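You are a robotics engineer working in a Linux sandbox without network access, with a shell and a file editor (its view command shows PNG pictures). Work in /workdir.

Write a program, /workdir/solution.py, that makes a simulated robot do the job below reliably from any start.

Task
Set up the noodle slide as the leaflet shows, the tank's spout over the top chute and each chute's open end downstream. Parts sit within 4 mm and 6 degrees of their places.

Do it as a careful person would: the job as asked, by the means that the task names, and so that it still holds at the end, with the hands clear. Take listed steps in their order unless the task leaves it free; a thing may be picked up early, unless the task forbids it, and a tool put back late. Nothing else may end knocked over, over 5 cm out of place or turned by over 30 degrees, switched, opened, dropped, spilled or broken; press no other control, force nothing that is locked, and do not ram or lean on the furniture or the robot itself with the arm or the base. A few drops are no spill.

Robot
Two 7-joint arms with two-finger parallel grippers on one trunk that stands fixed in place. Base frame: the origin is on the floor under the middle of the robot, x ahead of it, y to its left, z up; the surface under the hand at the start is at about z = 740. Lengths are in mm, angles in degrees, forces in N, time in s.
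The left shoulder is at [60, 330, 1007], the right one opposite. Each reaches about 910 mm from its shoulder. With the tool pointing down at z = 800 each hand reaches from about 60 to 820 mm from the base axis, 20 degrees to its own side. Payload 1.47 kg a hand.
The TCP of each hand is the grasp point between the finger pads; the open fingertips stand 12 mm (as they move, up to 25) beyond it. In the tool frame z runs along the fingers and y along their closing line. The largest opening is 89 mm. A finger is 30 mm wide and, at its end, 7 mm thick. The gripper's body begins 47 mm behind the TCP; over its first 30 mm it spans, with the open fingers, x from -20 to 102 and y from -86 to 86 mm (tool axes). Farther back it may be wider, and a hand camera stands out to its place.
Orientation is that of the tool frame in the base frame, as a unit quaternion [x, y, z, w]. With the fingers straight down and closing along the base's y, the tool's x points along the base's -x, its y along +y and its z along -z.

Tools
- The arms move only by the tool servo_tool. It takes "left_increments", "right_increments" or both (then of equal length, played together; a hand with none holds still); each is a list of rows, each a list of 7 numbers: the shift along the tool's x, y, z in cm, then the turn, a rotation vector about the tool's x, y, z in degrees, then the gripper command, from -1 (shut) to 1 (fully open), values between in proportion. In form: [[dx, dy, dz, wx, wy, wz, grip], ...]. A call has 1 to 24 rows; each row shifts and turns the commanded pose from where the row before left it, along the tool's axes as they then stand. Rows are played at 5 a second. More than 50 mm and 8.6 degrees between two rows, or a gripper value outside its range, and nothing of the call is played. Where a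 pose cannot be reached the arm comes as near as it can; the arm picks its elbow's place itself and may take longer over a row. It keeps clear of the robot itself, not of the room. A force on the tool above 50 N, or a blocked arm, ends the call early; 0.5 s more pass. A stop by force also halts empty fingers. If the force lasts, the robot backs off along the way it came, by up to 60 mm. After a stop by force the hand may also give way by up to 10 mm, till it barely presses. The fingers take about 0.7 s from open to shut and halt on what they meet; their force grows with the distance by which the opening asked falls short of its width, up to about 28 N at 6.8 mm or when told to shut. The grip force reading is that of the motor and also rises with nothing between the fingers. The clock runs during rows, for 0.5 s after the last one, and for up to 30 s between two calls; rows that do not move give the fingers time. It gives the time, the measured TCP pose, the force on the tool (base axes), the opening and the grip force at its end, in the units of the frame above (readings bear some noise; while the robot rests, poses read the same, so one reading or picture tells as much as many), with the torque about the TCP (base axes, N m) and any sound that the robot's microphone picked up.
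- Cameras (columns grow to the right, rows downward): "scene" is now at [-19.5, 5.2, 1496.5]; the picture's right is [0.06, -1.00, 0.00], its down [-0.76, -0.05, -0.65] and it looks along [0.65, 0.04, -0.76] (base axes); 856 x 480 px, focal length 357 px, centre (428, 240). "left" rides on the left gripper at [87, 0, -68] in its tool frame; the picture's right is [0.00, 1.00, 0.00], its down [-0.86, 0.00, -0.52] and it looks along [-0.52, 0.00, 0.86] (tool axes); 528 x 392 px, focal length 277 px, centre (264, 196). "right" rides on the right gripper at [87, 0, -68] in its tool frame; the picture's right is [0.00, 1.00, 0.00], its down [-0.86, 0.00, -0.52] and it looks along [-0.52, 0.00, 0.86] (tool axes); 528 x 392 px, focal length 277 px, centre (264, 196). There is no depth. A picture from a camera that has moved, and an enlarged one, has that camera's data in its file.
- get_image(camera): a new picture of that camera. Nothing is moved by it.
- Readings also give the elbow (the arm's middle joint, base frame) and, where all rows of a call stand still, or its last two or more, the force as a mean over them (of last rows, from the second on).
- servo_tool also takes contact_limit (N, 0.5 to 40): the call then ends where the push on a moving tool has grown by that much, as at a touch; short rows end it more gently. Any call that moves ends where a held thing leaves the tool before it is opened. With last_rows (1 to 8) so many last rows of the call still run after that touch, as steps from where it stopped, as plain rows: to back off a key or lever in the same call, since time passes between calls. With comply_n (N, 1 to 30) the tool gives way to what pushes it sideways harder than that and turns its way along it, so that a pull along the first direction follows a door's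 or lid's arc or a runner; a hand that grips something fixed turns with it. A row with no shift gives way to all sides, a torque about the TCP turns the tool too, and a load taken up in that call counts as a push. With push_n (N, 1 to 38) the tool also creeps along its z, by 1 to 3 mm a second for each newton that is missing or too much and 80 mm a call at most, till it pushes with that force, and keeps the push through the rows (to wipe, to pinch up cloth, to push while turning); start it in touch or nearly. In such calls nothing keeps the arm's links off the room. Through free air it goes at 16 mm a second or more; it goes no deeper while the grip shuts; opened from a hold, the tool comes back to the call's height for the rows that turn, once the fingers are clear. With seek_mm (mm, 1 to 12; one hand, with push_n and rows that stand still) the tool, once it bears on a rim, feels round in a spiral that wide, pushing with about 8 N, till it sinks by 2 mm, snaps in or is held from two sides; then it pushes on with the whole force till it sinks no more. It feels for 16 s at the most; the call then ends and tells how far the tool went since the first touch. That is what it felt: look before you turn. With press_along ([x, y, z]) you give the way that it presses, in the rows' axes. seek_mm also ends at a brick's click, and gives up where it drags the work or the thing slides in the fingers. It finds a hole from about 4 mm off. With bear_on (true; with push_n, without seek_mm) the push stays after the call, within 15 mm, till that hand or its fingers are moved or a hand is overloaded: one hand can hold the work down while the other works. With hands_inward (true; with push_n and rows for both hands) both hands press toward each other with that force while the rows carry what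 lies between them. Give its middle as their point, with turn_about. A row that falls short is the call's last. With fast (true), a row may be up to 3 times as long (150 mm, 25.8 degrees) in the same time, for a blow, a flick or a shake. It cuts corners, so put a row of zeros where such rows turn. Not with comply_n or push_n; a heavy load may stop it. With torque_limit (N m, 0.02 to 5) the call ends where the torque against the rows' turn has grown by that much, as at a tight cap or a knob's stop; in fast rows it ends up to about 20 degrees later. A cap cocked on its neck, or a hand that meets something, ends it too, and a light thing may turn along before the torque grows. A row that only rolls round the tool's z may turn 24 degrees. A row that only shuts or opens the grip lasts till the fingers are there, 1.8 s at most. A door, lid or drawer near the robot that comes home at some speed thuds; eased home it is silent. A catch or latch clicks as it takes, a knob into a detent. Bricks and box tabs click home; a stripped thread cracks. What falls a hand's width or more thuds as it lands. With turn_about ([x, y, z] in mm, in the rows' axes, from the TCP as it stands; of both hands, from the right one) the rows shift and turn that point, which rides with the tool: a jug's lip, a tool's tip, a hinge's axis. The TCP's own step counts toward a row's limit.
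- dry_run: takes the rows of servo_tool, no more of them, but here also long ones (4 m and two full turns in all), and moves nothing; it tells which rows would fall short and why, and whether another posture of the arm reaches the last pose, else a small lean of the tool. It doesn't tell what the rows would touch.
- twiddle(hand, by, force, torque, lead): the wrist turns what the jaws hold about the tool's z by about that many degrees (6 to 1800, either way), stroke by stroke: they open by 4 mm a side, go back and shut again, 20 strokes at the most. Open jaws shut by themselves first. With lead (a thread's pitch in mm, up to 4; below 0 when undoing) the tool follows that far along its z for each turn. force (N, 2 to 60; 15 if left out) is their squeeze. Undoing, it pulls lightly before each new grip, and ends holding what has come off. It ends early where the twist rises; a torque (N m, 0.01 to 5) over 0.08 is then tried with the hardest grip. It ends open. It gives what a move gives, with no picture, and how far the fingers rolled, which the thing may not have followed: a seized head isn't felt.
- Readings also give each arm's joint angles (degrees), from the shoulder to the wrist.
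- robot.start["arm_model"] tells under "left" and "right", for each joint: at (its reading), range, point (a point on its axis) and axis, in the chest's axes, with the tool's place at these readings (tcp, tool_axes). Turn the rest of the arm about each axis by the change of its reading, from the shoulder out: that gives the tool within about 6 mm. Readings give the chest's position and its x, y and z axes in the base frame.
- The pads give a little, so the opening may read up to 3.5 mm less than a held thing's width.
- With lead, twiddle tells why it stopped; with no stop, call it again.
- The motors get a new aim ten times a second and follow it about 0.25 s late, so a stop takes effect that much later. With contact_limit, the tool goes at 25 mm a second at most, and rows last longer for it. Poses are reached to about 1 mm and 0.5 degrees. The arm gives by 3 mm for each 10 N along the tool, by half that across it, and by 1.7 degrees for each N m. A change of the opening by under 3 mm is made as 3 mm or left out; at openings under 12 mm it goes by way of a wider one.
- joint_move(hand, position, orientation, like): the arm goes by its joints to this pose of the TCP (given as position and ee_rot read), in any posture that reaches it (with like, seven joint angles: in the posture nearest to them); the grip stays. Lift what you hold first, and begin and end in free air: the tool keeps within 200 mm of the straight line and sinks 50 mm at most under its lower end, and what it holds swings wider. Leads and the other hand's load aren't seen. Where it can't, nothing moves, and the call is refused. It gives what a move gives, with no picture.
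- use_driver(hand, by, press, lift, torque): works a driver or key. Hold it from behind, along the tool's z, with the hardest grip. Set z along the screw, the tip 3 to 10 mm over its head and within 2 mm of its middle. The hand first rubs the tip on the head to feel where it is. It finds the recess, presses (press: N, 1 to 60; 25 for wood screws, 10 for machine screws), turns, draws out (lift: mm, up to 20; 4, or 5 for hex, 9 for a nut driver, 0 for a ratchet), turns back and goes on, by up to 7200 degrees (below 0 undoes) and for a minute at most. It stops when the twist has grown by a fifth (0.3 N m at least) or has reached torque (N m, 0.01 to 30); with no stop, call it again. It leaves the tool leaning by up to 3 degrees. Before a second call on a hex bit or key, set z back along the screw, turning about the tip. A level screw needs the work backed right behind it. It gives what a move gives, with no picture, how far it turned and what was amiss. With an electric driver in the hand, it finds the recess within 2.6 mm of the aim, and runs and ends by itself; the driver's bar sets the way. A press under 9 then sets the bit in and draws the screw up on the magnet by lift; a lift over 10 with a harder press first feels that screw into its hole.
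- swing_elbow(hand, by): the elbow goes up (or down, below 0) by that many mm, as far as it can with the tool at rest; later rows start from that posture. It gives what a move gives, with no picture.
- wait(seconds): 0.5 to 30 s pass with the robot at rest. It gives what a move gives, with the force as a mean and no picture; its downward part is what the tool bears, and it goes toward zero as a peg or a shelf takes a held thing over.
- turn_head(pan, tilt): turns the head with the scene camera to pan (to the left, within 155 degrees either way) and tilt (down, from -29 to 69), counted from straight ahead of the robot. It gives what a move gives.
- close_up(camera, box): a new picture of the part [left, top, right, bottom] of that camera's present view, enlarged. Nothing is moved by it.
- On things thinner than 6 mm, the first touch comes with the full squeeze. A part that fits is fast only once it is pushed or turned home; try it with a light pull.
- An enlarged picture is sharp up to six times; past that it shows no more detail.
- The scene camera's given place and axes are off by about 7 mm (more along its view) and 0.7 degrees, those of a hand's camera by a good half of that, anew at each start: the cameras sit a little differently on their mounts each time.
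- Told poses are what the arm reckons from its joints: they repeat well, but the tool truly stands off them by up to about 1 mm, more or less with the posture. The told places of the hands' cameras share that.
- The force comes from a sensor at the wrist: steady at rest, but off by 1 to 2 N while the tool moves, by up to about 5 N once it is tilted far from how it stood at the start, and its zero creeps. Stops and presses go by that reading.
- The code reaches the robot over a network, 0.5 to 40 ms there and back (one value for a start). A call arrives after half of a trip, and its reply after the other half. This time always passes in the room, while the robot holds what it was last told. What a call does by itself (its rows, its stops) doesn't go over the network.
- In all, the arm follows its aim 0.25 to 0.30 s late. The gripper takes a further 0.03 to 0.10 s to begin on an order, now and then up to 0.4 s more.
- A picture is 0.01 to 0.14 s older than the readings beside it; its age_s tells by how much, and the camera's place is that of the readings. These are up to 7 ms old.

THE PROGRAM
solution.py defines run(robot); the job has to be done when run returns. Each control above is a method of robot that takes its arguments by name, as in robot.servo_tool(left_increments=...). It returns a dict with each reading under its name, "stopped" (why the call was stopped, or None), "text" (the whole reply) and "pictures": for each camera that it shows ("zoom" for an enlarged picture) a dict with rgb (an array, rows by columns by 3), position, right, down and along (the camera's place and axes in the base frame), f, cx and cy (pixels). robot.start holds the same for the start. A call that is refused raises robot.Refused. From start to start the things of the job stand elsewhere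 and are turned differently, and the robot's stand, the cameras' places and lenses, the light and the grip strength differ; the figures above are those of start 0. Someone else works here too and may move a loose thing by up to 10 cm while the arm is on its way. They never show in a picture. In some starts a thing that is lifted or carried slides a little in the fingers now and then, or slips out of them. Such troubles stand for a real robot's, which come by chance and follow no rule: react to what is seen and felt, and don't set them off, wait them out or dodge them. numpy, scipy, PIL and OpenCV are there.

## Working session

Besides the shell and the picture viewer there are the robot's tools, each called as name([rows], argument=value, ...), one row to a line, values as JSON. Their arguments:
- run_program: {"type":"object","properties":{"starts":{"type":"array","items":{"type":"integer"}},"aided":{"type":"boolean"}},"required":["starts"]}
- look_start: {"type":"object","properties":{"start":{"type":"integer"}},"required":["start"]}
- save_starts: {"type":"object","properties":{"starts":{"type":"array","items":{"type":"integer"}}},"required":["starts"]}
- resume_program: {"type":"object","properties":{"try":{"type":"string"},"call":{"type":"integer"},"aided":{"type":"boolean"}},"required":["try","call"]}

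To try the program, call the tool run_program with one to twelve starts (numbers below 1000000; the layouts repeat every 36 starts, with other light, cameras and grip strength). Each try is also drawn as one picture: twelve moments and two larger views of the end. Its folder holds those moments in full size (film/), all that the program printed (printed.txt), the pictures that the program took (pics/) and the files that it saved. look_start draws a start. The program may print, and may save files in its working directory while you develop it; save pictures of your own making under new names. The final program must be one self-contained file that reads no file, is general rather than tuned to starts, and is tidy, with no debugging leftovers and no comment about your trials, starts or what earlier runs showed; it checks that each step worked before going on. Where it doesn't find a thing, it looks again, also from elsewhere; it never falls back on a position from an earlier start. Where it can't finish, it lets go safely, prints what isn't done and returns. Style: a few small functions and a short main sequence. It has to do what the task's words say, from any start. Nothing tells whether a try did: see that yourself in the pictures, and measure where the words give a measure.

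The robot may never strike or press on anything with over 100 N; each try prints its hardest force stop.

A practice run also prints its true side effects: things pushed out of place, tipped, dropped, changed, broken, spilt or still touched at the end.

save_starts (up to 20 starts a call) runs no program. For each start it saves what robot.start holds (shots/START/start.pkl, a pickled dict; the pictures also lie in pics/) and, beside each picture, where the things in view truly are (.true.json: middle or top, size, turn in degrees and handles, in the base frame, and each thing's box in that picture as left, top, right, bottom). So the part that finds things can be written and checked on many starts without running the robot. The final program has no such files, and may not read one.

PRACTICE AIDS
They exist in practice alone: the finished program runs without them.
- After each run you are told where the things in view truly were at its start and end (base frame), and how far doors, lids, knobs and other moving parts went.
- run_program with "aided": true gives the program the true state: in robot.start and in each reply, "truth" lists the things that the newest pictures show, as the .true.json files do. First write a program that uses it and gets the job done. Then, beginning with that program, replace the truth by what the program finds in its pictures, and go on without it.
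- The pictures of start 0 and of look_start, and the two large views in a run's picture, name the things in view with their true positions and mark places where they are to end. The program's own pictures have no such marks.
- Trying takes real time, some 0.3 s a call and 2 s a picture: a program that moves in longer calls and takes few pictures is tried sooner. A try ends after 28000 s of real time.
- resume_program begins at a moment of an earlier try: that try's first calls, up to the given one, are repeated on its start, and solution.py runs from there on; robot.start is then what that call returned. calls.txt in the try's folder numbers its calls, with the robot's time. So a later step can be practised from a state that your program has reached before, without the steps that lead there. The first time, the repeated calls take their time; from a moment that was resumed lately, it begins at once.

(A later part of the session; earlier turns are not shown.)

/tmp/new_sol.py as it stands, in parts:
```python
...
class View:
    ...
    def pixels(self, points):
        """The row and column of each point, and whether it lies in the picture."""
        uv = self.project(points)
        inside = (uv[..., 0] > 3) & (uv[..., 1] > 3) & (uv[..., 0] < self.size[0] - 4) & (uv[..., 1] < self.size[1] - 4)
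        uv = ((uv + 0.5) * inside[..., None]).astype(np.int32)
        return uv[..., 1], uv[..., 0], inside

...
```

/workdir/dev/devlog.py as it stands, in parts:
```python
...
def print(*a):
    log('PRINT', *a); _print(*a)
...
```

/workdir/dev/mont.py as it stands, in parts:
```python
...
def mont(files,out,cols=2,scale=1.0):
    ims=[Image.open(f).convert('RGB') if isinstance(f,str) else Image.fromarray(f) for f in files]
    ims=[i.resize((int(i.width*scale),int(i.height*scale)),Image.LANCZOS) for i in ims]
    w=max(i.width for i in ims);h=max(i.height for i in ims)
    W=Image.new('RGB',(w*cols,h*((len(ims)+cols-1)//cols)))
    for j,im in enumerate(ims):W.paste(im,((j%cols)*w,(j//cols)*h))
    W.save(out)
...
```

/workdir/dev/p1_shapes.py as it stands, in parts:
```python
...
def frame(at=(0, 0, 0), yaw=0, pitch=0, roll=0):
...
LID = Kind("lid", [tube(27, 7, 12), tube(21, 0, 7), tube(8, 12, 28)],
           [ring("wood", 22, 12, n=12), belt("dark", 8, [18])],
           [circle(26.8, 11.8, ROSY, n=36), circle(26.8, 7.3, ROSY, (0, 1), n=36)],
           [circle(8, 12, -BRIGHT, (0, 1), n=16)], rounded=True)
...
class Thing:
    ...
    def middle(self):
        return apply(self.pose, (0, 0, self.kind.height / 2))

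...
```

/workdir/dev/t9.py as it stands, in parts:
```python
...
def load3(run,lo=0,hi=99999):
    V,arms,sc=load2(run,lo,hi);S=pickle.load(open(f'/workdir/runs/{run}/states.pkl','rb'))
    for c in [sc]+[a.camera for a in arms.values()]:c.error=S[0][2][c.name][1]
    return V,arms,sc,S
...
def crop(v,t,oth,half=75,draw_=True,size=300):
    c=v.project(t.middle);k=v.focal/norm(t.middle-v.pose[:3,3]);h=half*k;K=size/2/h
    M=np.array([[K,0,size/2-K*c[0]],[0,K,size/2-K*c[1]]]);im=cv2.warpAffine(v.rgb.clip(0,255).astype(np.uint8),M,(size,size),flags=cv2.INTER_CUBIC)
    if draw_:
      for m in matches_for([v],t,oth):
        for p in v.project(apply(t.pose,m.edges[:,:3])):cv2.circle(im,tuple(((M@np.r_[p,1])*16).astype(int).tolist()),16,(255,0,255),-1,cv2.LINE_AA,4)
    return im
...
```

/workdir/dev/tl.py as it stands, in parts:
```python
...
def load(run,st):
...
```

```bash
cd /workdir; ls runs/027_start37 runs/027_start37/film | head -40; cat dev/t33.py; cat dev/fv.py; cat dev/devlog.py
```

```text
runs/027_start37:
calls.txt
film
film.png
fits.pkl
log.pkl
log.txt
pics
printed.txt
solution.py
states.pkl

runs/027_start37/film:
00_0s.png
01_31s.png
02_76s.png
03_132s.png
04_189s.png
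05_267s.png
06_369s.png
07_506s.png
08_721s.png
09_844s.png
10_997s.png
11_1141s.png
"planner through the whole job on the known layouts, or on mixtures of them"
from t9 import *
import os
def layouts():
    out={}
    for r in sorted(os.listdir('/workdir/runs')):
        p=f'/workdir/runs/{r}/states.pkl'
        if r>='011' and os.path.exists(p):
            S=pickle.load(open(p,'rb'))
            if S and len(S[0][1])>=19:out[int(r.split('start')[1])%36]=S[0][1]
    return out
S0=pickle.load(open('/workdir/shots/0/start.pkl','rb'))
def play(things):
    B=Bench(FakeRobot(S0));B.things=things;B.ground=[t.pose[:2,3] for t in things];s='';worst=0
    for i in range(26):
        step=next_step(B)
        if not step:break
        try:m=choose(B,step)
        except Trouble as e:s+=' FAIL '+str(e);worst=999;break
        o=opening_at(m.arm,m.take,m.thing,B.others(m.thing));h=inv(m.thing.pose)@m.take
        s+=' '+('R:' if not m.sink else '')+''.join(w[0]+w[-1] for w in m.thing.kind.name.split())
        if m.cost>45 or o<GRIPS[m.thing.kind].opening:s+='(%d p%d%s)'%(m.cost,m.arm.polar(m.take)[4],' o%d'%o if o<GRIPS[m.thing.kind].opening else '')
        if m.thing.kind in CHUTES and abs(h[0,3])>25:s+='[x%d]'%h[0,3]
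        m.thing.pose=m.goal;worst=max(worst,m.cost)
    else:s+=' LOOP'
    return s,worst
def gap(a,b):
    flat=lambda t:cv2.convexHull(np.float32(apply(t.pose,t.kind.skin)[:,:2]))
    A,B=flat(a),flat(b)
    d=lambda P,Q:min(-cv2.pointPolygonTest(Q,p.tolist(),True) for i in range(len(P)) for p in np.linspace(P[i-1,0],P[i,0],8))
    return min(d(A,B),d(B,A))
if __name__=='__main__':
    L=layouts()
    for n in sorted(L)[int(sys.argv[1])::2]:
        T=[Thing(KINDS[k],p) for k,p in L[n]];t0=time.time()
        loose=[t for t in T if not (t.kind in POSTS.values() and t.pose[2,3]>743)]
        g=sorted((gap(a,b),a.kind.name,b.kind.name) for i,a in enumerate(loose) for b in loose[:i] if norm(a.middle-b.middle)<400)[:2]
        b=T[0].pose[:2,3].round()
        print(n,b,play(T)[0],'| %.0fs'%(time.time()-t0),['%.0f %s/%s'%x for x in g],flush=True)
"view logged fits: python3 fv.py run n1 n2 ..."
from t9 import *
def get(run,ns):
    F=pickle.load(open(f'/workdir/runs/{run}/fits.pkl','rb'));L=pickle.load(open(f'/workdir/runs/{run}/log.pkl','rb'))
    S=pickle.load(open(f'/workdir/runs/{run}/states.pkl','rb'));out=[]
    for n in ns:
        f=F[n];vs=[];cams={}
        for call,shift,name,err,balls in f['views']:
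            c=cams.setdefault(name,Camera(name,(0.7,.7,.5,0,0,.1) if name=='scene' else (1.5,1.5,1,.2,.2,.2),S[0][2][name][0],err))
            v=View(list(L[call][2]['pictures'].values())[0],c,balls);v.shift=shift;v.call=call;v.truth=L[call][2].get('truth')
            if name!='scene':v.light=.35
            vs.append(v)
        k=KINDS[f['kind']];out.append((f,vs,Thing(k,f['start']),Thing(k,f['pose']),[Thing(KINDS[a],p) for a,p in f['others']]))
    return out
def crop2(v,t,oth,half=None,size=640,dots=True):
    half=half or max(t.kind.radius,t.kind.height/2)*1.25+10
    P=v.project(apply(t.pose,t.kind.skin));P=np.clip(P,0,v.size);c=(P.min(0)+P.max(0))/2;h=max((P.max(0)-P.min(0)).max()/2*1.2,20);K=size/2/h
    M=np.array([[K,0,size/2-K*c[0]],[0,K,size/2-K*c[1]]]);im=cv2.warpAffine((255*(v.rgb.clip(0,255)/255)**.7).astype(np.uint8),M,(size,size),flags=cv2.INTER_CUBIC)
    if dots:
      for m in matches_for([v],t,oth):
        m.search(t.pose,v.pose,1.2);ok=m.found&(abs(m.misses(t.pose,v.pose,0))<.6+.6*m.scale)
        for p,o in zip(v.project(apply(t.pose,m.edges[:,:3])),ok):cv2.circle(im,tuple(((M@np.r_[p,1])*16).astype(int).tolist()),20,(0,255,255) if o else (255,0,255),-1,cv2.LINE_AA,4)
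    return im
if __name__=='__main__':
    ims=[]
    for a in sys.argv[1:]:
        run,ns=a.split(':')
        for f,vs,t0,t1,oth in get(run,map(int,ns.split(','))):
            ims+=[crop2(v,t1,oth) for v in vs if v.pixels(t1.middle[None])[2][0]][:3]
    mont(ims,'/workdir/pics/m.png',3)


# ---- development logging (not part of the final program)
import pickle, time, traceback
np.set_printoptions(precision=2, suppress=True, linewidth=170)
_LOG = open('log.txt', 'w')
_print = print
def log(*a):
    _LOG.write(' '.join(map(str, a)) + '\n'); _LOG.flush()
def print(*a):
    log('PRINT', *a); _print(*a)
class Spy:
    def __init__(s, robot):
        s._r = robot; s.start = robot.start; s.Refused = robot.Refused; s.calls = []; s.last = robot.start; s.prev = None
    def __getattr__(s, name):
        def call(**k):
            r = getattr(s._r, name)(**k)
            s.calls.append((name, k, r))
            if 'left_position' in r:
                s.last = r
                side = k.get('hand') or ('left' if 'left_increments' in k else 'right')
                rows = k.get(side + '_increments', [])
                log('  c%d t=%.1f %s n=%d %s' % (len(s.calls), r['t'], name[:5], len(rows), side[0]), r[side + '_position'], 'q', np.round(r[side + '_joint angles']).astype(int), 'F', r[side + '_ft_force'], 'w', r[side + '_gripper_width'], {a: b for a, b in k.items() if 'incr' not in a and name == 'servo_tool'} or '', (r['stopped'] or '')[:90], r.get('sound') or '', ('TEXT '+r['text'][:400].replace('\n',' ')) if 'seek_mm' in k else '')
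            else:
                log('  c%d' % len(s.calls), name, k if name != 'dry_run' else r['text'][:300])
            if 'truth' in r:
                cur = {(t['name'], tuple(t['centre']), t['yaw'], t['tilt']) for t in r['truth']}
                if s.prev is not None and cur - s.prev: log('      T', sorted(cur - s.prev))
                s.prev = cur if s.prev is None or len(cur) >= 16 else s.prev | cur
            return r
        return call
import sys
_refit = refit
def refit(views, thing, others, freedom, *a, **k):
    r = _refit(views, thing, others, freedom, *a, **k)
    who = sys._getframe(1).f_code.co_name
    if who == 'track': who = sys._getframe(2).f_code.co_name
    if who == 'fit': who = 'measure_load'
    if who == 'measure_load' and FITS and FITS[-1]['call'] == len(SPY.calls) and r.likeness < FITS[-1]['likeness'] + .04: return r
    if who not in ('search', '<listcomp>', '<genexpr>') and not (who == 'check' and r.likeness > .5 and norm(r.middle - thing.middle) < 2):
        ax = a[1] if len(a) > 1 else frame(thing.middle)
        FITS.append(dict(who=who, call=len(SPY.calls), kind=thing.kind.name, start=thing.pose.copy(), pose=r.pose.copy(), others=[(t.kind.name, t.pose.copy()) for t in others], views=[(v.call, v.shift.copy(), v.camera.name, v.camera.error.copy(), v.balls) for v in views], args=(freedom, a[:2]), likeness=r.likeness))
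        log('    FIT%d' % (len(FITS) - 1), who, thing.kind.name, 'sup %.2f n%d' % (r.support, r.in_sight), np.round(r.colours, 1), 'd', as_six(inv(ax) @ r.pose @ inv(thing.pose) @ ax), 'at', r.pose[:3, 3].round(1), 'tilt %.1f' % tilt(r.pose), 'sh', apply(r.shift, thing.middle).round(1) - thing.middle.round(1))
    return r
_choose = choose
def choose(bench, step):
    global BENCH
    BENCH = bench
    m = _choose(bench, step)
    STATES.append((len(SPY.calls), [(t.kind.name, t.pose) for t in bench.things], {c.name: (c.gains, c.error) for c in [bench.camera] + [a.camera for a in bench.arms.values()]}))
    log('MOVE', m.thing.kind.name, m.arm.side, 'cost %.0f' % m.cost, 'sink', m.sink, m.arm.polar(m.take).round(), m.goal[:3,3].round(1), 'cpu %.0f' % time.process_time())
    return m
STATES = []; FITS = []
_init = View.__init__
def init(self, *a):
    _init(self, *a); self.call = len(SPY.calls)
View.__init__ = init
_run = run
def run(robot):
    global SPY
    SPY = Spy(robot); t0 = time.process_time()
    try:
        _run(SPY)
    except Exception:
        log(traceback.format_exc()); _print(traceback.format_exc()[-1500:])
    finally:
        log('cpu', time.process_time() - t0)
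        pickle.dump(FITS, open('fits.pkl', 'wb'))
        pickle.dump(STATES, open('states.pkl', 'wb'))
        pickle.dump([('start', {}, robot.start)] + SPY.calls, open('log.pkl', 'wb'))
_run2 = run
def run(robot):
    pics = robot.start.setdefault('pictures', {})
    for c in ('scene', 'left', 'right'):
        if c not in pics: pics[c] = robot.get_image(camera=c)['pictures'][c]
    _run2(robot)
```

```bash
cd /workdir; grep -n "FIT10[0-9]\|fell short\|TROUBLE\|Trouble" runs/027_start44/log.txt | tail -40; cat dev/sx.sh dev/cx.sh; python3 -c "
import numpy as np
d=np.load('dev/wr.npy'); print(d.shape); print(d[:5])"
```

```text
1065:    FIT100 confirm short chute sup 0.94 n175 [1.] d [ 0.14  0.02  1.26 -0.33 -0.14 -0.21] at [ 479.  -105.1  869.3] tilt 0.4 sh [0.8 0.7 0.1]
1074:    FIT101 follow_thing long chute sup 1.00 n86 [1.] d [ 1.17 -0.07  0.16  0.    0.   -0.02] at [412.7 393.3 740.2] tilt 0.0 sh [0. 0. 0.]
1078:    FIT102 follow_thing long chute sup 0.85 n40 [0.8] d [ 0.24  0.26 -0.25  0.    0.    0.01] at [412.9 393.6 740. ] tilt 0.0 sh [0. 0. 0.]
1086:    FIT103 measure_load long chute sup 0.67 n138 [0.9] d [ 2.63 -0.68 -0.56 -0.73  0.17  0.01] at [409.9 393.9 771.3] tilt 0.7 sh [-1.1  0.5 -0.3]
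1091:PRINT the left arm fell short
1159:    FIT104 follow_thing long chute sup 0.90 n80 [0.9] d [-10.17   1.34   2.12  -0.54   0.27   0.17] at [558.2 130.4 772.7] tilt 12.9 sh [0. 0. 0.]
1163:    FIT105 follow_thing long chute sup 1.00 n44 [1.] d [-0.18 -0.07 -0.55  0.03 -0.18 -0.03] at [558.1 130.4 772.2] tilt 12.7 sh [0. 0. 0.]
1172:    FIT106 measure_load long chute sup 0.68 n120 [0.9] d [-2.01  1.13 -0.23  1.2  -0.2  -0.27] at [556.9 132.8 804.6] tilt 12.5 sh [0.7 0.8 0. ]
1183:    FIT107 measure_load long chute sup 0.65 n146 [1.] d [-0.38  0.84  0.34 -0.13  0.34  0.01] at [524.5  17.3 934.6] tilt 0.1 sh [0.1 0.4 0.2]
1192:    FIT108 measure_load long chute sup 0.66 n147 [1.] d [-2.29 -0.33 -2.22  0.54 -1.03  0.28] at [525.3  19.6 925.7] tilt 1.4 sh [0.3 0.7 0. ]
1205:    FIT109 measure_load long chute sup 0.64 n147 [1.] d [ 1.37  0.36 -0.05  0.29 -0.03  0.02] at [525.8  17.1 927.3] tilt 0.1 sh [ 0.1  0.4 -0.1]
show(){ sed -n $2,$3p /workdir/runs/$1/log.txt | grep -v "get_image\|close_up\|wait n=0" | sed -E "s/ +/ /g; s/stopped in (row [0-9]+) \([a-z ]*\): the (.{25}).*/\1 \2/; s/ bamboo//g; s/\.0([,)])/\1/g; s/servo //;s/ q \[[^]]*\]//" | cut -c1-190; }; show $1 $2 $3
# cx.sh run from to : compact log between calls
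awk -v a=$2 -v b=$3 '/^  c[0-9]+ /{n=substr($1,2)+0} n>=a && n<=b' /workdir/runs/$1/log.txt | grep -v "get_image\|close_up\|wait n=0" | sed -E "s/ +/ /g; s/stopped in (row [0-9]+) \([a-z ]*\): the (.{25}).*/\1 \2/; s/ bamboo//g; s/\.0([,)])/\1/g; s/servo //" | { if [ -n "$4" ]; then cat; else sed -E 's/ q \[[^]]*\]//'; fi; } | cut -c1-230
(11453, 18)
[[ 1.60000000e+01  1.60000000e+01  1.00000000e+00  5.33677168e+02
   1.10152474e+02 -1.14591406e-01  4.06493124e+02  1.63922265e+02
   7.59000000e+01 -1.68000000e+01 -4.77000000e+01  9.22000000e+01
  -1.25000000e+01  9.89000000e+01 -1.52500000e+02  4.50500000e+02
   2.17100000e+02  1.17970000e+03]
 [ 1.60000000e+01  1.60000000e+01  3.00000000e+00  5.30515884e+02
   1.10422323e+02 -0.00000000e+00  3.99850372e+02  1.43542790e+02
  -4.91000000e+01 -1.14000000e+01  1.06000000e+01  9.35000000e+01
   2.10000000e+00  9.77000000e+01  1.41500000e+02  3.81600000e+02
  -5.67600000e+02  1.18020000e+03]
 [ 1.60000000e+01  1.60000000e+01  8.00000000e+00  5.47316330e+02
   1.05999929e+02  3.97816620e-01  4.59555002e+02 -1.10184675e+02
  -2.23000000e+01 -1.80000000e+00  4.98000000e+01  8.82000000e+01
   1.00000000e+00  9.32000000e+01  1.09100000e+02  4.63800000e+02
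   1.10600000e+02  1.14910000e+03]
 [ 1.60000000e+01  1.60000000e+01  9.00000000e+00  4.75337757e+02
   8.75389927e+01 -8.68891954e-02  4.59538431e+02 -1.09961342e+02
  -2.16000000e+01 -5.70000000e+00  4.79000000e+01  1.09000000e+02
   4.50000000e+00  7.50000000e+01  1.06400000e+02  4.63400000e+02
   1.09900000e+02  1.04050000e+03]
 [ 1.60000000e+01  1.60000000e+01  1.20000000e+01  4.73243020e+02
   8.68474651e+01  4.72472495e-01  4.59801805e+02 -1.44518952e-04
  -1.30000000e+01 -5.40000000e+00  3.98000000e+01  1.09500000e+02
   3.60000000e+00  7.43000000e+01 -2.90000000e+00  4.63700000e+02
   1.09900000e+02  1.04030000e+03]]
```

```bash
cd /workdir; sed -n 1066,1160p runs/027_start44/log.txt | cut -c1-260
```

```text
MOVE long chute left cost 40 sink 10.0 [  10.  355. -221.   -1.   25.    0.] [525.2  18.8 912. ] cpu 517
  c736 t=1028.2 servo n=1 l [478.0, -105.9, 985.2] q [   5   42   64   77  -38   84 -114] F [0.3, -0.6, 0.1] w 64.1    
  c737 t=1029.2 servo n=2 l [477.9, -106.1, 1025.3] q [   8   41   64   70  -36   89 -116] F [0.4, -0.4, 0.8] w 64.1    
  c738 t=1035.4 servo n=24 l [431.4, 367.8, 1027.3] q [-60 -52  39 145  47  65 -50] F [0.3, 0.0, 0.5] w 64.1    
  c739 t=1036.3 servo n=2 l [408.3, 392.8, 1026.9] q [-63 -60  38 149  48  65 -39] F [0.4, -0.3, 0.7] w 64.1    
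  c740 t=1038.2 servo n=5 l [409.0, 393.1, 856.7] q [-55 -34  57 164  70  24 -50] F [0.3, -0.4, 0.7] w 64.1    
  c741 t=1039.2 wait n=0 r [230.8, -679.4, 1151.4] q [-53 -16  -9 102  -2  93   2] F [0.6, 0.0, 0.1] w 64.4    
  c742 get_image {'camera': 'left'}
    FIT101 follow_thing long chute sup 1.00 n86 [1.] d [ 1.17 -0.07  0.16  0.    0.   -0.02] at [412.7 393.3 740.2] tilt 0.0 sh [0. 0. 0.]
  c743 t=1042.6 servo n=8 l [410.3, 393.2, 785.8] q [-91 -14  97 156 110   7 -91] F [0.1, -0.3, 0.4] w 64.1 {'contact_limit': 6}   
  c744 t=1043.6 wait n=0 r [230.7, -679.5, 1151.4] q [-53 -16  -9 102  -2  93   2] F [0.6, 0.2, -0.2] w 64.4    
  c745 get_image {'camera': 'left'}
    FIT102 follow_thing long chute sup 0.85 n40 [0.8] d [ 0.24  0.26 -0.25  0.    0.    0.01] at [412.9 393.6 740. ] tilt 0.0 sh [0. 0. 0.]
  c746 t=1045.3 servo n=1 l [410.4, 393.3, 786.1] q [-91 -14  97 156 110   7 -91] F [0.3, -0.4, 0.9] w 43.6    
  c747 t=1046.7 servo n=4 l [410.2, 392.9, 818.0] q [-108    4  107  146  147  -13 -141] F [0.4, -0.1, -0.3] w 43.6    
      T [('long bamboo chute', (412.0, 393.0, 799.0), -171.0, 0)]
  c748 t=1047.7 wait n=0 r [230.8, -679.3, 1151.4] q [-53 -16  -9 102  -2  93   2] F [0.5, 0.3, 0.1] w 64.4    
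      T [('long bamboo chute', (412.0, 393.0, 798.0), -171.0, 0)]
  c749 get_image {'camera': 'left'}
  c750 close_up {'camera': 'scene', 'box': [159, 221, 367, 338]}
    FIT103 measure_load long chute sup 0.67 n138 [0.9] d [ 2.63 -0.68 -0.56 -0.73  0.17  0.01] at [409.9 393.9 771.3] tilt 0.7 sh [-1.1  0.5 -0.3]
  c751 t=1050.7 servo n=6 l [409.9, 393.4, 1041.1] q [-124   28  136  122  146  -58 -145] F [0.1, 0.0, -0.2] w 43.6    
      T [('long bamboo chute', (412.0, 393.0, 1021.0), -171.0, 0)]
  c752 t=1053.1 servo n=12 l [528.0, 136.6, 1039.6] q [-138  -49  152   40  176  -94  -89] F [0.4, 0.1, -0.1] w 43.6    
      T [('long bamboo chute', (529.0, 138.0, 1020.0), -112.0, 1)]
PRINT the left arm fell short
  c753 t=1053.8 servo n=1 l [527.9, 136.8, 1039.2] q [-138  -49  152   40  176  -94  -89] F [0.3, -0.2, -0.4] w 43.6    
  c754 t=1056.8 servo n=22 l [577.6, 126.6, 1039.2] q [-151  -26  174   69  176  -61 -166] F [0.0, 0.0, 0.1] w 43.6    
      T [('long bamboo chute', (579.0, 127.0, 1020.0), 169.0, 1)]
  c755 t=1062.2 servo n=24 l [578.2, 127.1, 919.8] q [-149  -27  172   87  176  -42 -164] F [0.0, -0.2, -0.1] w 43.6 {'contact_limit': 4}   
      T [('long bamboo chute', (580.0, 127.0, 900.0), 169.0, 1)]
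  c756 t=1064.9 servo n=24 l [579.4, 127.3, 877.6] q [-149  -30  172   90  176  -36 -164] F [0.2, 0.0, 1.7] w 43.6 {'contact_limit': 4} stopped in row 11 (left hand): the force on the tool changed by as much as was asked; the   
      T [('long bamboo chute', (581.0, 127.0, 858.0), 169.0, 1), ('long bamboo post', (527.0, 88.0, 834.0), -106.0, 0), ('longest bamboo post', (524.0, 182.0, 855.0), -46.0, 3)]
  c757 t=1066.0 servo n=1 l [578.7, 127.3, 877.9] q [-149  -29  171   91  176  -35 -163] F [0.3, -0.3, 1.7] w 64.4    
      T [('long bamboo chute', (579.0, 128.0, 794.0), 170.0, 21), ('long bamboo post', (526.0, 88.0, 834.0), -106.0, 0), ('longest bamboo post', (523.0, 182.0, 855.0), -46.0, 4), ('woven strainer', (418.0, 152.0, 803.0), 91.0, 0)]
  c758 t=1067.6 servo n=5 l [578.4, 128.0, 947.0] q [-149  -26  172   85  176  -45 -165] F [0.5, -0.3, 0.7] w 64.4    
      T [('longest bamboo post', (529.0, 178.0, 855.0), -46.0, 0)]
  c759 t=1068.6 wait n=0 r [230.8, -679.4, 1151.4] q [-53 -16  -9 102  -2  93   2] F [0.7, -0.2, 0.0] w 64.4    
  c760 get_image {'camera': 'left'}
  c761 t=1070.4 servo n=6 l [577.3, 127.3, 1126.9] q [-153  -34  174   41  176  -80 -167] F [0.2, -0.3, 0.9] w 64.4    
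  c762 t=1071.2 servo n=2 l [576.5, 127.0, 1140.2] q [-153  -41  174   27  176  -87 -168] F [0.5, 0.0, 0.5] w 64.4    
  c763 t=1076.5 joint n=0 l [230.1, 679.8, 1149.6] q [-64 -15   0 102   0  93   0] F [0.3, -0.3, 0.6] w 64.4    
  c764 close_up {'camera': 'scene', 'box': [443, 206, 735, 370]}
  c765 close_up {'camera': 'scene', 'box': [262, 205, 553, 369]}
  c766 close_up {'camera': 'scene', 'box': [82, 204, 374, 368]}
  c767 close_up {'camera': 'scene', 'box': [421, 82, 713, 246]}
  c768 close_up {'camera': 'scene', 'box': [265, 82, 557, 246]}
  c769 close_up {'camera': 'scene', 'box': [111, 82, 403, 246]}
  c770 t=1092.2 servo n=22 r [744.9, -281.3, 1151.4] q [-10  27  21  60 -12  69   5] F [1.4, -0.7, 0.0] w 64.4    
  c771 t=1094.1 servo n=3 r [745.7, -279.2, 1057.3] q [-12  24  21  81 -11  52   6] F [1.3, -0.9, -0.3] w 64.4    
  c772 t=1095.1 wait n=0 r [745.7, -279.2, 1057.5] q [-12  24  21  81 -11  52   6] F [1.3, -0.7, -0.1] w 64.4    
  c773 get_image {'camera': 'right'}
  c774 t=1098.7 servo n=7 r [675.0, -498.9, 1058.1] q [-26  13  12  96  -4  47   2] F [1.2, -1.3, -0.3] w 64.4    
  c775 t=1099.7 wait n=0 r [675.3, -498.4, 1057.8] q [-26  13  12  96  -4  47   2] F [1.3, -1.1, -0.3] w 64.4    
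  c776 get_image {'camera': 'right'}
  c777 t=1102.5 servo n=3 r [676.1, -498.4, 1148.6] q [-25  14  12  80  -4  62   2] F [1.2, -1.3, -0.3] w 64.4    
  c778 t=1106.4 servo n=16 r [229.7, -680.4, 1151.1] q [-53 -15  -9 102  -2  93   2] F [0.5, -0.1, -0.1] w 64.4    
  c779 t=1110.4 servo n=17 l [715.6, 479.4, 1149.9] q [-30  23  24  67 -12  66   6] F [0.4, 0.3, 0.6] w 64.4    
  c780 t=1111.7 servo n=3 l [715.5, 478.2, 1057.5] q [-31  21  23  86 -11  50   6] F [0.5, -0.3, 0.5] w 64.4    
  c781 t=1112.7 wait n=0 r [230.0, -680.5, 1151.1] q [-53 -15  -9 102  -2  93   2] F [0.5, -0.1, 0.1] w 64.4    
  c782 get_image {'camera': 'left'}
  c783 t=1115.7 servo n=3 l [715.2, 478.6, 1149.8] q [-29  23  23  68 -11  66   5] F [0.6, 0.0, 0.3] w 64.4    
  c784 t=1119.8 servo n=17 l [230.8, 682.0, 1150.4] q [-63 -14   0 102   0  93   0] F [-0.2, -0.3, 0.7] w 64.4    
  c785 t=1120.5 servo n=1 l [231.3, 679.6, 1150.1] q [-63 -15   0 102   0  93   0] F [0.6, -0.4, -0.1] w 64.4    
  c786 t=1123.4 servo n=11 r [466.2, -380.4, 1151.7] q [-26 -33  13 124  11  63  -8] F [1.3, -1.0, -0.2] w 64.4    
  c787 t=1124.6 servo n=3 r [465.8, -378.8, 1058.4] q [-25 -34  15 141  14  48 -11] F [0.8, -0.8, 0.0] w 64.4    
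  c788 t=1125.6 wait n=0 r [465.7, -379.1, 1058.4] q [-25 -34  15 141  14  48 -11] F [1.4, -0.9, 0.0] w 64.4    
  c789 get_image {'camera': 'right'}
  c790 t=1128.8 servo n=3 r [465.5, -379.5, 1149.4] q [-26 -33  13 125  11  62  -9] F [1.4, -1.4, -0.1] w 64.4    
  c791 t=1131.5 servo n=11 r [229.7, -679.4, 1150.0] q [-51 -16 -10 103  -2  92   2] F [0.6, -0.2, -0.1] w 64.4    
  c792 t=1133.7 servo n=8 l [444.5, 518.1, 1149.6] q [-45 -29  14 122  10  61  -8] F [0.1, -0.1, 0.7] w 64.4    
  c793 t=1135.0 servo n=3 l [445.9, 517.6, 1057.7] q [-45 -30  16 138  13  47 -10] F [0.4, -0.4, 0.8] w 64.4    
  c794 t=1136.0 wait n=0 r [229.8, -679.8, 1148.9] q [-51 -16 -10 103  -3  92   2] F [0.3, -0.2, 0.2] w 64.4    
  c795 get_image {'camera': 'left'}
  c796 t=1141.6 servo n=16 l [745.0, 101.4, 1058.1] q [ -4  36  36  67 -26  58  12] F [0.5, 0.4, 0.9] w 64.4    
  c797 t=1142.6 wait n=0 r [229.7, -679.8, 1148.9] q [-51 -16 -10 103  -3  92   2] F [0.3, -0.1, -0.1] w 64.4    
  c798 get_image {'camera': 'left'}
  c799 t=1146.5 servo n=3 l [744.2, 100.7, 1150.3] q [  5  42  34  39 -26  78   8] F [0.3, -0.3, 0.7] w 64.4    
  c800 t=1151.9 servo n=24 l [328.5, 676.1, 1151.0] q [-58  -9   5  97   1  88  -1] F [0.2, -0.2, 0.1] w 64.4    
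  c801 t=1153.2 servo n=4 l [231.5, 680.5, 1151.5] q [-68 -15   3 102   1  93  -1] F [0.4, -0.4, 0.7] w 64.4    
  c802 t=1154.0 servo n=1 l [230.3, 679.8, 1150.4] q [-68 -15   3 102   1  93   0] F [0.4, -0.2, 0.6] w 64.4    
  c803 t=1159.1 servo n=23 r [395.8, -3.7, 1149.6] q [ -2 -27  36 116  22  62 -17] F [2.2, 0.1, 0.1] w 64.4    
  c804 t=1161.1 servo n=3 r [396.3, -2.4, 1058.5] q [ -2 -27  40 130  26  48 -19] F [2.2, 0.1, 0.3] w 64.4    
  c805 t=1162.1 wait n=0 r [396.3, -2.5, 1058.3] q [ -2 -27  40 130  26  48 -19] F [2.3, 0.1, 0.3] w 64.4    
  c806 get_image {'camera': 'right'}
MOVE long chute left cost 4 sink 10.0 [ -21.  557. -191.   12.  -13.    0.] [525.2  18.8 912. ] cpu 695
  c807 t=1194.0 servo n=3 r [396.6, -2.6, 1149.9] q [ -2 -26  36 116  22  63 -16] F [2.3, 0.3, 0.5] w 64.4    
  c808 t=1199.2 servo n=23 r [228.7, -680.1, 1151.3] q [-52 -16 -10 102  -3  93   2] F [1.1, 0.2, -0.1] w 64.4    
  c809 t=1200.0 servo n=1 l [230.4, 680.1, 1150.1] q [-68 -15   3 102   1  93   0] F [0.3, -0.4, 0.4] w 64.4    
  c810 t=1205.0 servo n=22 l [547.3, 139.9, 1149.7] q [  4  35  37  40 -17 121  21] F [0.0, -0.1, 0.4] w 64.4    
  c811 t=1206.9 servo n=7 l [577.3, 126.5, 886.5] q [ -9  37  40  86 -20  78  24] F [-0.4, -0.2, 0.7] w 64.4    
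  c812 t=1207.9 wait n=0 r [229.2, -679.4, 1151.6] q [-52 -16 -10 102  -3  93   2] F [0.7, 0.2, 0.1] w 64.4    
  c813 get_image {'camera': 'left'}
    FIT104 follow_thing long chute sup 0.90 n80 [0.9] d [-10.17   1.34   2.12  -0.54   0.27   0.17] at [558.2 130.4 772.7] tilt 12.9 sh [0. 0. 0.]
  c814 t=1211.4 servo n=8 l [568.1, 129.7, 817.1] q [-10  40  38  93 -21  68  25] F [0.0, -0.2, 0.0] w 64.4 {'contact_limit': 6}   
```

View /workdir/runs/027_start37/film/11_1141s.png

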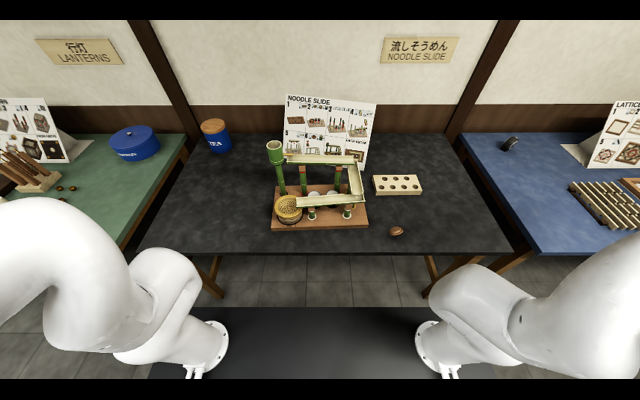

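```bash
cd /workdir/dev; cat t9.py | head -60; grep -n "lid" ../runs/027_start37/log.txt | tail -8 | cut -c1-250; tail -5 ../runs/027_start37/log.txt | cut -c1-200
```

```text
from tl import *
KINDS={k.name:k for k in SEARCH_ORDER+TOPPLED}
def load3(run,lo=0,hi=99999):
    V,arms,sc=load2(run,lo,hi);S=pickle.load(open(f'/workdir/runs/{run}/states.pkl','rb'))
    for c in [sc]+[a.camera for a in arms.values()]:c.error=S[0][2][c.name][1]
    return V,arms,sc,S
def things_at(S,call):
    s=[s for s in S if s[0]<=call][-1];return [Thing(KINDS[n],p) for n,p in s[1]]
def crop(v,t,oth,half=75,draw_=True,size=300):
    c=v.project(t.middle);k=v.focal/norm(t.middle-v.pose[:3,3]);h=half*k;K=size/2/h
    M=np.array([[K,0,size/2-K*c[0]],[0,K,size/2-K*c[1]]]);im=cv2.warpAffine(v.rgb.clip(0,255).astype(np.uint8),M,(size,size),flags=cv2.INTER_CUBIC)
    if draw_:
      for m in matches_for([v],t,oth):
        for p in v.project(apply(t.pose,m.edges[:,:3])):cv2.circle(im,tuple(((M@np.r_[p,1])*16).astype(int).tolist()),16,(255,0,255),-1,cv2.LINE_AA,4)
    return im
if __name__=="__main__":
    V,arms,sc,S=load3('009_start0')
    out=[]
    for v in V:
        if S[1][0]<v.call<S[3][0] and v.truth:
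            t=[t for t in v.truth if t['name']=='woven strainer']
            if not t:continue
            t=t[0];th=Thing(STRAINER,frame(np.array(t['centre'])-(0,0,20)))
            print(v.call,v.camera.name,t['centre'],t['tilt'])
            out.append(crop(v,th,[],80,size=400))
    mont(out[:16],'/workdir/pics/m.png',4)
992:    FIT107 follow_thing lid sup 0.93 n41 [1.] d [ 0.78 -0.31 -0.1   0.    0.    0.  ] at [ 401.7 -301.9  739.9] tilt 0.0 sh [0. 0. 0.]
996:    FIT108 follow_thing lid sup 0.87 n30 [0.9 0.7] d [-0.06  0.65 -0.41  0.    0.    0.  ] at [ 401.6 -301.3  739.5] tilt 0.0 sh [0. 0. 0.]
1002:    FIT109 measure_load lid sup 0.82 n57 [0.6 0.9] d [ 0.23  0.51 -0.5  -0.09  0.05 -0.11] at [ 401.  -301.2  770.3] tilt 0.1 sh [-0.7  0.7  0. ]
1003:DROP lid 119.35775680486579
1008:PRINT dropped lid
1061:PRINT no lid is to be found
1108:PRINT no lid is to be found
1158:PRINT Not in place: lid
  c813 t=1134.7 servo n=3 r [396.9, -3.0, 1150.9] q [  3 -25  32 116  19  62 -14] F [-0.5, 0.3, -0.1] w 34.4    
  c814 t=1139.8 servo n=23 r [232.1, -679.3, 1146.8] q [-44 -16 -16 103  -4  92   4] F [0.0, 0.0, 0.1] w 34.4    
  c815 t=1140.6 servo n=1 r [229.9, -680.5, 1150.2] q [-44 -16 -16 102  -5  93   4] F [-0.3, -0.3, 0.1] w 34.4    
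PRINT Not in place: lid
cpu 183.988721936
```

```bash
cd /workdir/dev; cat > l1.py <<'E'
from t9 import *
V,arms,sc,S=load3('027_start37',700,815)
out=[]
for v in V:
    if v.truth:
        t=[t for t in v.truth if 'lid' in t['name']]
        if t: print(v.call,v.camera.name,t[0]); last=t[0]
th=Thing(LID,frame((400,-230,740)))
for v in V:
    if v.call>720 and v.pixels(th.middle[None])[2][0]:
        out.append(crop(v,th,[],130,False,size=400)); print(v.call,v.camera.name)
mont(out[:12],'/workdir/pics/m.png',4)
E
python3 l1.py | cut -c1-250 | tail -30
```

```text
728 scene {'name': 'noodle slide board', 'centre': [557.0, 10.0, 754.0], 'size': [380.0, 220.0, 29.0], 'yaw': -88.0, 'tilt': 0, 'foot_top_z': [740.0, 769.0]}
729 scene {'name': 'noodle slide board', 'centre': [557.0, 10.0, 754.0], 'size': [380.0, 220.0, 29.0], 'yaw': -88.0, 'tilt': 0, 'foot_top_z': [740.0, 769.0]}
733 right {'name': 'noodle slide board', 'centre': [557.0, 10.0, 754.0], 'size': [380.0, 220.0, 29.0], 'yaw': -88.0, 'tilt': 0, 'foot_top_z': [740.0, 769.0]}
736 right {'name': 'noodle slide board', 'centre': [557.0, 10.0, 754.0], 'size': [380.0, 220.0, 29.0], 'yaw': -88.0, 'tilt': 0, 'foot_top_z': [740.0, 769.0]}
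742 left {'name': 'noodle slide board', 'centre': [557.0, 10.0, 754.0], 'size': [380.0, 220.0, 29.0], 'yaw': -88.0, 'tilt': 0, 'foot_top_z': [740.0, 769.0]}
749 right {'name': 'noodle slide board', 'centre': [557.0, 10.0, 754.0], 'size': [380.0, 220.0, 29.0], 'yaw': -88.0, 'tilt': 0, 'foot_top_z': [740.0, 769.0]}
755 left {'name': 'noodle slide board', 'centre': [557.0, 10.0, 754.0], 'size': [380.0, 220.0, 29.0], 'yaw': -88.0, 'tilt': 0, 'foot_top_z': [740.0, 769.0]}
758 left {'name': 'noodle slide board', 'centre': [557.0, 10.0, 754.0], 'size': [380.0, 220.0, 29.0], 'yaw': -88.0, 'tilt': 0, 'foot_top_z': [740.0, 769.0]}
766 right {'name': 'noodle slide board', 'centre': [557.0, 10.0, 754.0], 'size': [380.0, 220.0, 29.0], 'yaw': -88.0, 'tilt': 0, 'foot_top_z': [740.0, 769.0]}
769 scene {'name': 'noodle slide board', 'centre': [557.0, 10.0, 754.0], 'size': [380.0, 220.0, 29.0], 'yaw': -88.0, 'tilt': 0, 'foot_top_z': [740.0, 769.0]}
770 scene {'name': 'noodle slide board', 'centre': [557.0, 10.0, 754.0], 'size': [380.0, 220.0, 29.0], 'yaw': -88.0, 'tilt': 0, 'foot_top_z': [740.0, 769.0]}
771 scene {'name': 'noodle slide board', 'centre': [557.0, 10.0, 754.0], 'size': [380.0, 220.0, 29.0], 'yaw': -88.0, 'tilt': 0, 'foot_top_z': [740.0, 769.0]}
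772 scene {'name': 'noodle slide board', 'centre': [557.0, 10.0, 754.0], 'size': [380.0, 220.0, 29.0], 'yaw': -88.0, 'tilt': 0, 'foot_top_z': [740.0, 769.0]}
773 scene {'name': 'noodle slide board', 'centre': [557.0, 10.0, 754.0], 'size': [380.0, 220.0, 29.0], 'yaw': -88.0, 'tilt': 0, 'foot_top_z': [740.0, 769.0]}
774 scene {'name': 'noodle slide board', 'centre': [557.0, 10.0, 754.0], 'size': [380.0, 220.0, 29.0], 'yaw': -88.0, 'tilt': 0, 'foot_top_z': [740.0, 769.0]}
778 right {'name': 'noodle slide board', 'centre': [557.0, 10.0, 754.0], 'size': [380.0, 220.0, 29.0], 'yaw': -88.0, 'tilt': 0, 'foot_top_z': [740.0, 769.0]}
782 right {'name': 'noodle slide board', 'centre': [557.0, 10.0, 754.0], 'size': [380.0, 220.0, 29.0], 'yaw': -88.0, 'tilt': 0, 'foot_top_z': [740.0, 769.0]}
788 left {'name': 'noodle slide board', 'centre': [557.0, 10.0, 754.0], 'size': [380.0, 220.0, 29.0], 'yaw': -88.0, 'tilt': 0, 'foot_top_z': [740.0, 769.0]}
795 right {'name': 'noodle slide board', 'centre': [557.0, 10.0, 754.0], 'size': [380.0, 220.0, 29.0], 'yaw': -88.0, 'tilt': 0, 'foot_top_z': [740.0, 769.0]}
801 left {'name': 'noodle slide board', 'centre': [557.0, 10.0, 754.0], 'size': [380.0, 220.0, 29.0], 'yaw': -88.0, 'tilt': 0, 'foot_top_z': [740.0, 769.0]}
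804 left {'name': 'noodle slide board', 'centre': [557.0, 10.0, 754.0], 'size': [380.0, 220.0, 29.0], 'yaw': -88.0, 'tilt': 0, 'foot_top_z': [740.0, 769.0]}
812 right {'name': 'noodle slide board', 'centre': [557.0, 10.0, 754.0], 'size': [380.0, 220.0, 29.0], 'yaw': -88.0, 'tilt': 0, 'foot_top_z': [740.0, 769.0]}
724 scene
725 scene
749 right
766 right
769 scene
770 scene
795 right
812 right
```

View /workdir/pics/m.png

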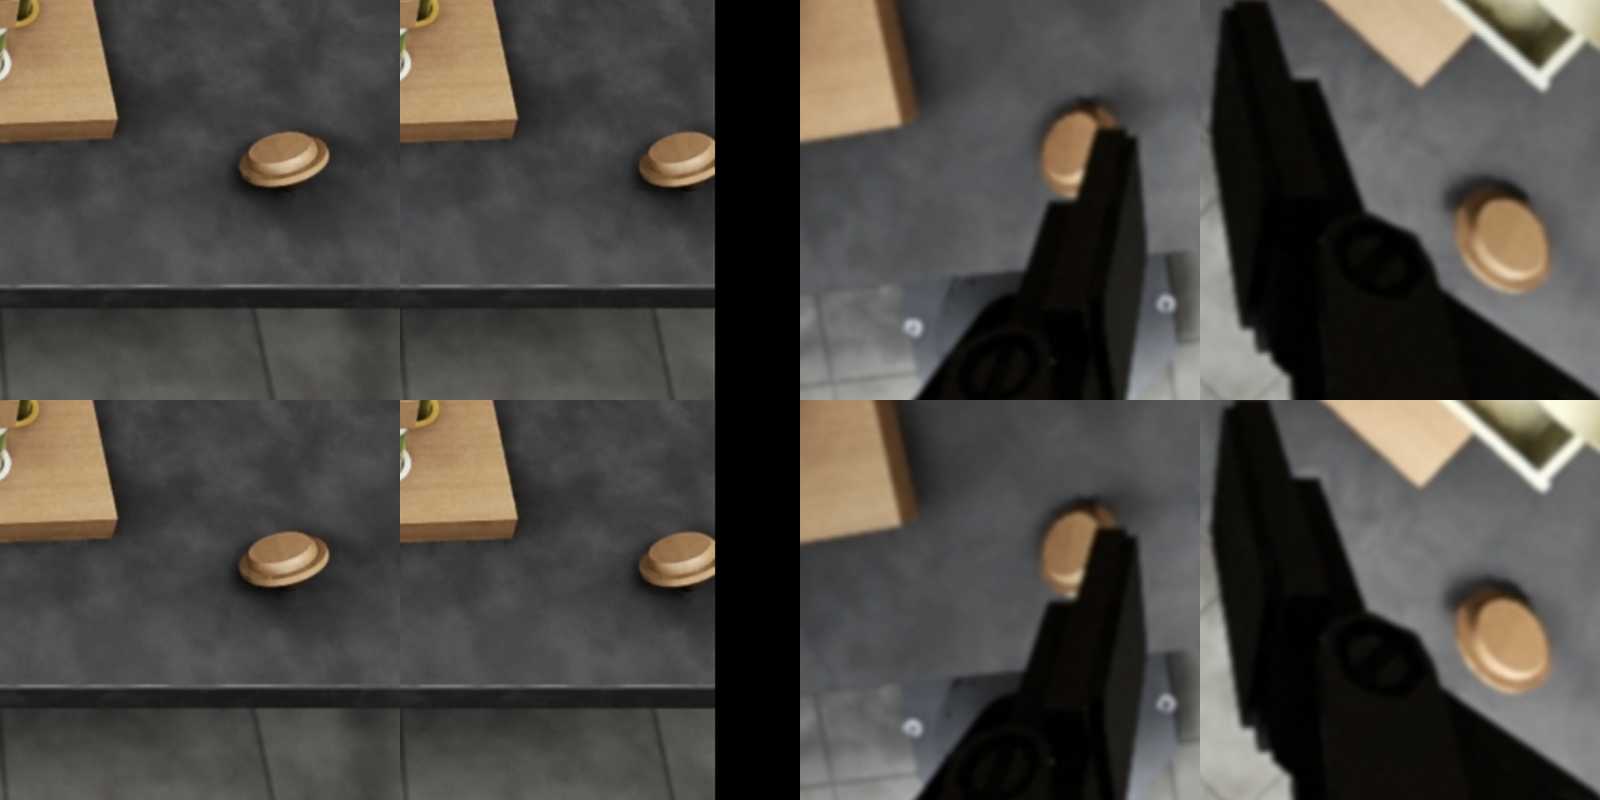

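```bash
cd /workdir/dev; grep -l "wr.npy" *.py; cat $(grep -l "wr.npy" *.py | head -1); python3 - <<'E'
import numpy as np
np.set_printoptions(precision=0,suppress=True,linewidth=200)
d=np.load('wr.npy')
span,ang,j=d[:,3],d[:,4],d[:,8:15]
for lo,hi in ((100,170),(170,200),(200,230),(230,260),(260,300),(300,400),(400,700)):
    for a,b in ((-99,8),(8,16),(16,25),(25,35),(35,50)):
        m=(span>=lo)&(span<hi)&(ang>=a)&(ang<b)
        if m.sum(): print(lo,hi,'ang',a,b,'n',m.sum(),'runs',len({(x,y) for x,y in d[m,:2]}),'j6',np.percentile(j[m,5],[0,50,100]),'|j3|',np.percentile(abs(j[m,2]),[50,100]),'|j5|',np.percentile(abs(j[m,4]),[50,100]),'j4',j[m,3].max())
E
```

```text
s6.py
from tl import *
import os,re
rows=[]
A={}
for run in sorted(os.listdir('/workdir/runs')):
    if run<'016' or not os.path.exists(f'/workdir/runs/{run}/log.pkl'):continue
    L=pickle.load(open(f'/workdir/runs/{run}/log.pkl','rb'))
    if not A:A={n:Arm(FakeRobot(L[0][2]),n) for n in('left','right')}
    for i,(n,k,r) in enumerate(L):
        if n!='servo_tool':continue
        a=A['left' if 'left_increments' in k else 'right'];a.reply=r;P=a.pose
        w,tw=a.wrist(P);e=a.elbow(w);q=a.reading('joint angles')
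        rows.append((int(run[:3]),int(run.split('start')[1]),i,norm(w),angle_between(w-e,P[:3,2]),a.polar(P)[4],a.polar(P)[1],tw,*q,*P[:3,3]))
    del L
np.save('wr.npy',rows)
170 200 ang -99 8 n 10 runs 4 j6 [-16. -15.   7.] |j3| [41. 97.] |j5| [ 29. 110.] j4 171.2
170 200 ang 8 16 n 3 runs 3 j6 [-21. -13.  -5.] |j3| [ 29. 107.] |j5| [ 30. 147.] j4 172.1
170 200 ang 16 25 n 5 runs 5 j6 [-32.   8.  24.] |j3| [30. 57.] |j5| [32. 70.] j4 171.4
170 200 ang 25 35 n 7 runs 2 j6 [-42.  21.  21.] |j3| [26. 28.] |j5| [25. 25.] j4 169.2
170 200 ang 35 50 n 16 runs 4 j6 [26. 32. 41.] |j3| [36. 39.] |j5| [26. 31.] j4 172.5
200 230 ang 8 16 n 3 runs 2 j6 [-20.   8.   8.] |j3| [ 7. 43.] |j5| [89. 89.] j4 165.9
200 230 ang 16 25 n 6 runs 4 j6 [-32.  18.  31.] |j3| [67. 81.] |j5| [58. 70.] j4 164.3
200 230 ang 25 35 n 7 runs 5 j6 [-41.  21.  40.] |j3| [42. 70.] |j5| [25. 64.] j4 165.5
200 230 ang 35 50 n 27 runs 9 j6 [-61.  30.  52.] |j3| [34. 63.] |j5| [18. 60.] j4 166.3
230 260 ang -99 8 n 8 runs 4 j6 [-3. -2. 19.] |j3| [  7. 108.] |j5| [79. 99.] j4 155.8
230 260 ang 8 16 n 4 runs 4 j6 [ 0.  2. 16.] |j3| [ 8. 96.] |j5| [32. 84.] j4 160.4
230 260 ang 16 25 n 12 runs 6 j6 [ 7. 12. 20.] |j3| [21. 65.] |j5| [ 55. 102.] j4 161.2
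230 260 ang 25 35 n 6 runs 4 j6 [12. 22. 24.] |j3| [24. 45.] |j5| [ 80. 112.] j4 160.0
230 260 ang 35 50 n 59 runs 17 j6 [26. 32. 56.] |j3| [37. 58.] |j5| [22. 54.] j4 162.0
260 300 ang -99 8 n 7 runs 4 j6 [-11.  -5.   5.] |j3| [ 19. 102.] |j5| [52. 94.] j4 148.0
260 300 ang 8 16 n 25 runs 7 j6 [-1.  0. 20.] |j3| [26. 69.] |j5| [ 57. 122.] j4 153.2
260 300 ang 16 25 n 17 runs 10 j6 [ 6. 12. 28.] |j3| [58. 99.] |j5| [17. 64.] j4 155.6
260 300 ang 25 35 n 12 runs 8 j6 [12. 21. 34.] |j3| [ 67. 117.] |j5| [34. 58.] j4 153.8
260 300 ang 35 50 n 98 runs 26 j6 [-64.  29.  45.] |j3| [ 38. 102.] |j5| [ 5. 57.] j4 156.6
300 400 ang -99 8 n 5 runs 2 j6 [-6. -2. -1.] |j3| [ 16. 139.] |j5| [62. 70.] j4 145.5
300 400 ang 8 16 n 23 runs 6 j6 [-4.  9. 12.] |j3| [ 29. 157.] |j5| [59. 81.] j4 144.9
300 400 ang 16 25 n 40 runs 15 j6 [ 7. 11. 23.] |j3| [ 25. 127.] |j5| [ 22. 118.] j4 147.4
300 400 ang 25 35 n 73 runs 19 j6 [-36.  16.  25.] |j3| [ 36. 172.] |j5| [ 14. 176.] j4 146.1
300 400 ang 35 50 n 459 runs 31 j6 [22. 33. 44.] |j3| [ 38. 125.] |j5| [ 12. 169.] j4 148.5
400 700 ang 8 16 n 1 runs 1 j6 [-4. -4. -4.] |j3| [9. 9.] |j5| [11. 11.] j4 116.4
400 700 ang 16 25 n 21 runs 4 j6 [ 4. 10. 13.] |j3| [ 8. 22.] |j5| [ 89. 102.] j4 123.1
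400 700 ang 25 35 n 66 runs 12 j6 [-47.  21.  45.] |j3| [32. 42.] |j5| [25. 96.] j4 127.1
400 700 ang 35 50 n 661 runs 30 j6 [-53.  35.  51.] |j3| [ 32. 172.] |j5| [ 25. 176.] j4 126.0
```

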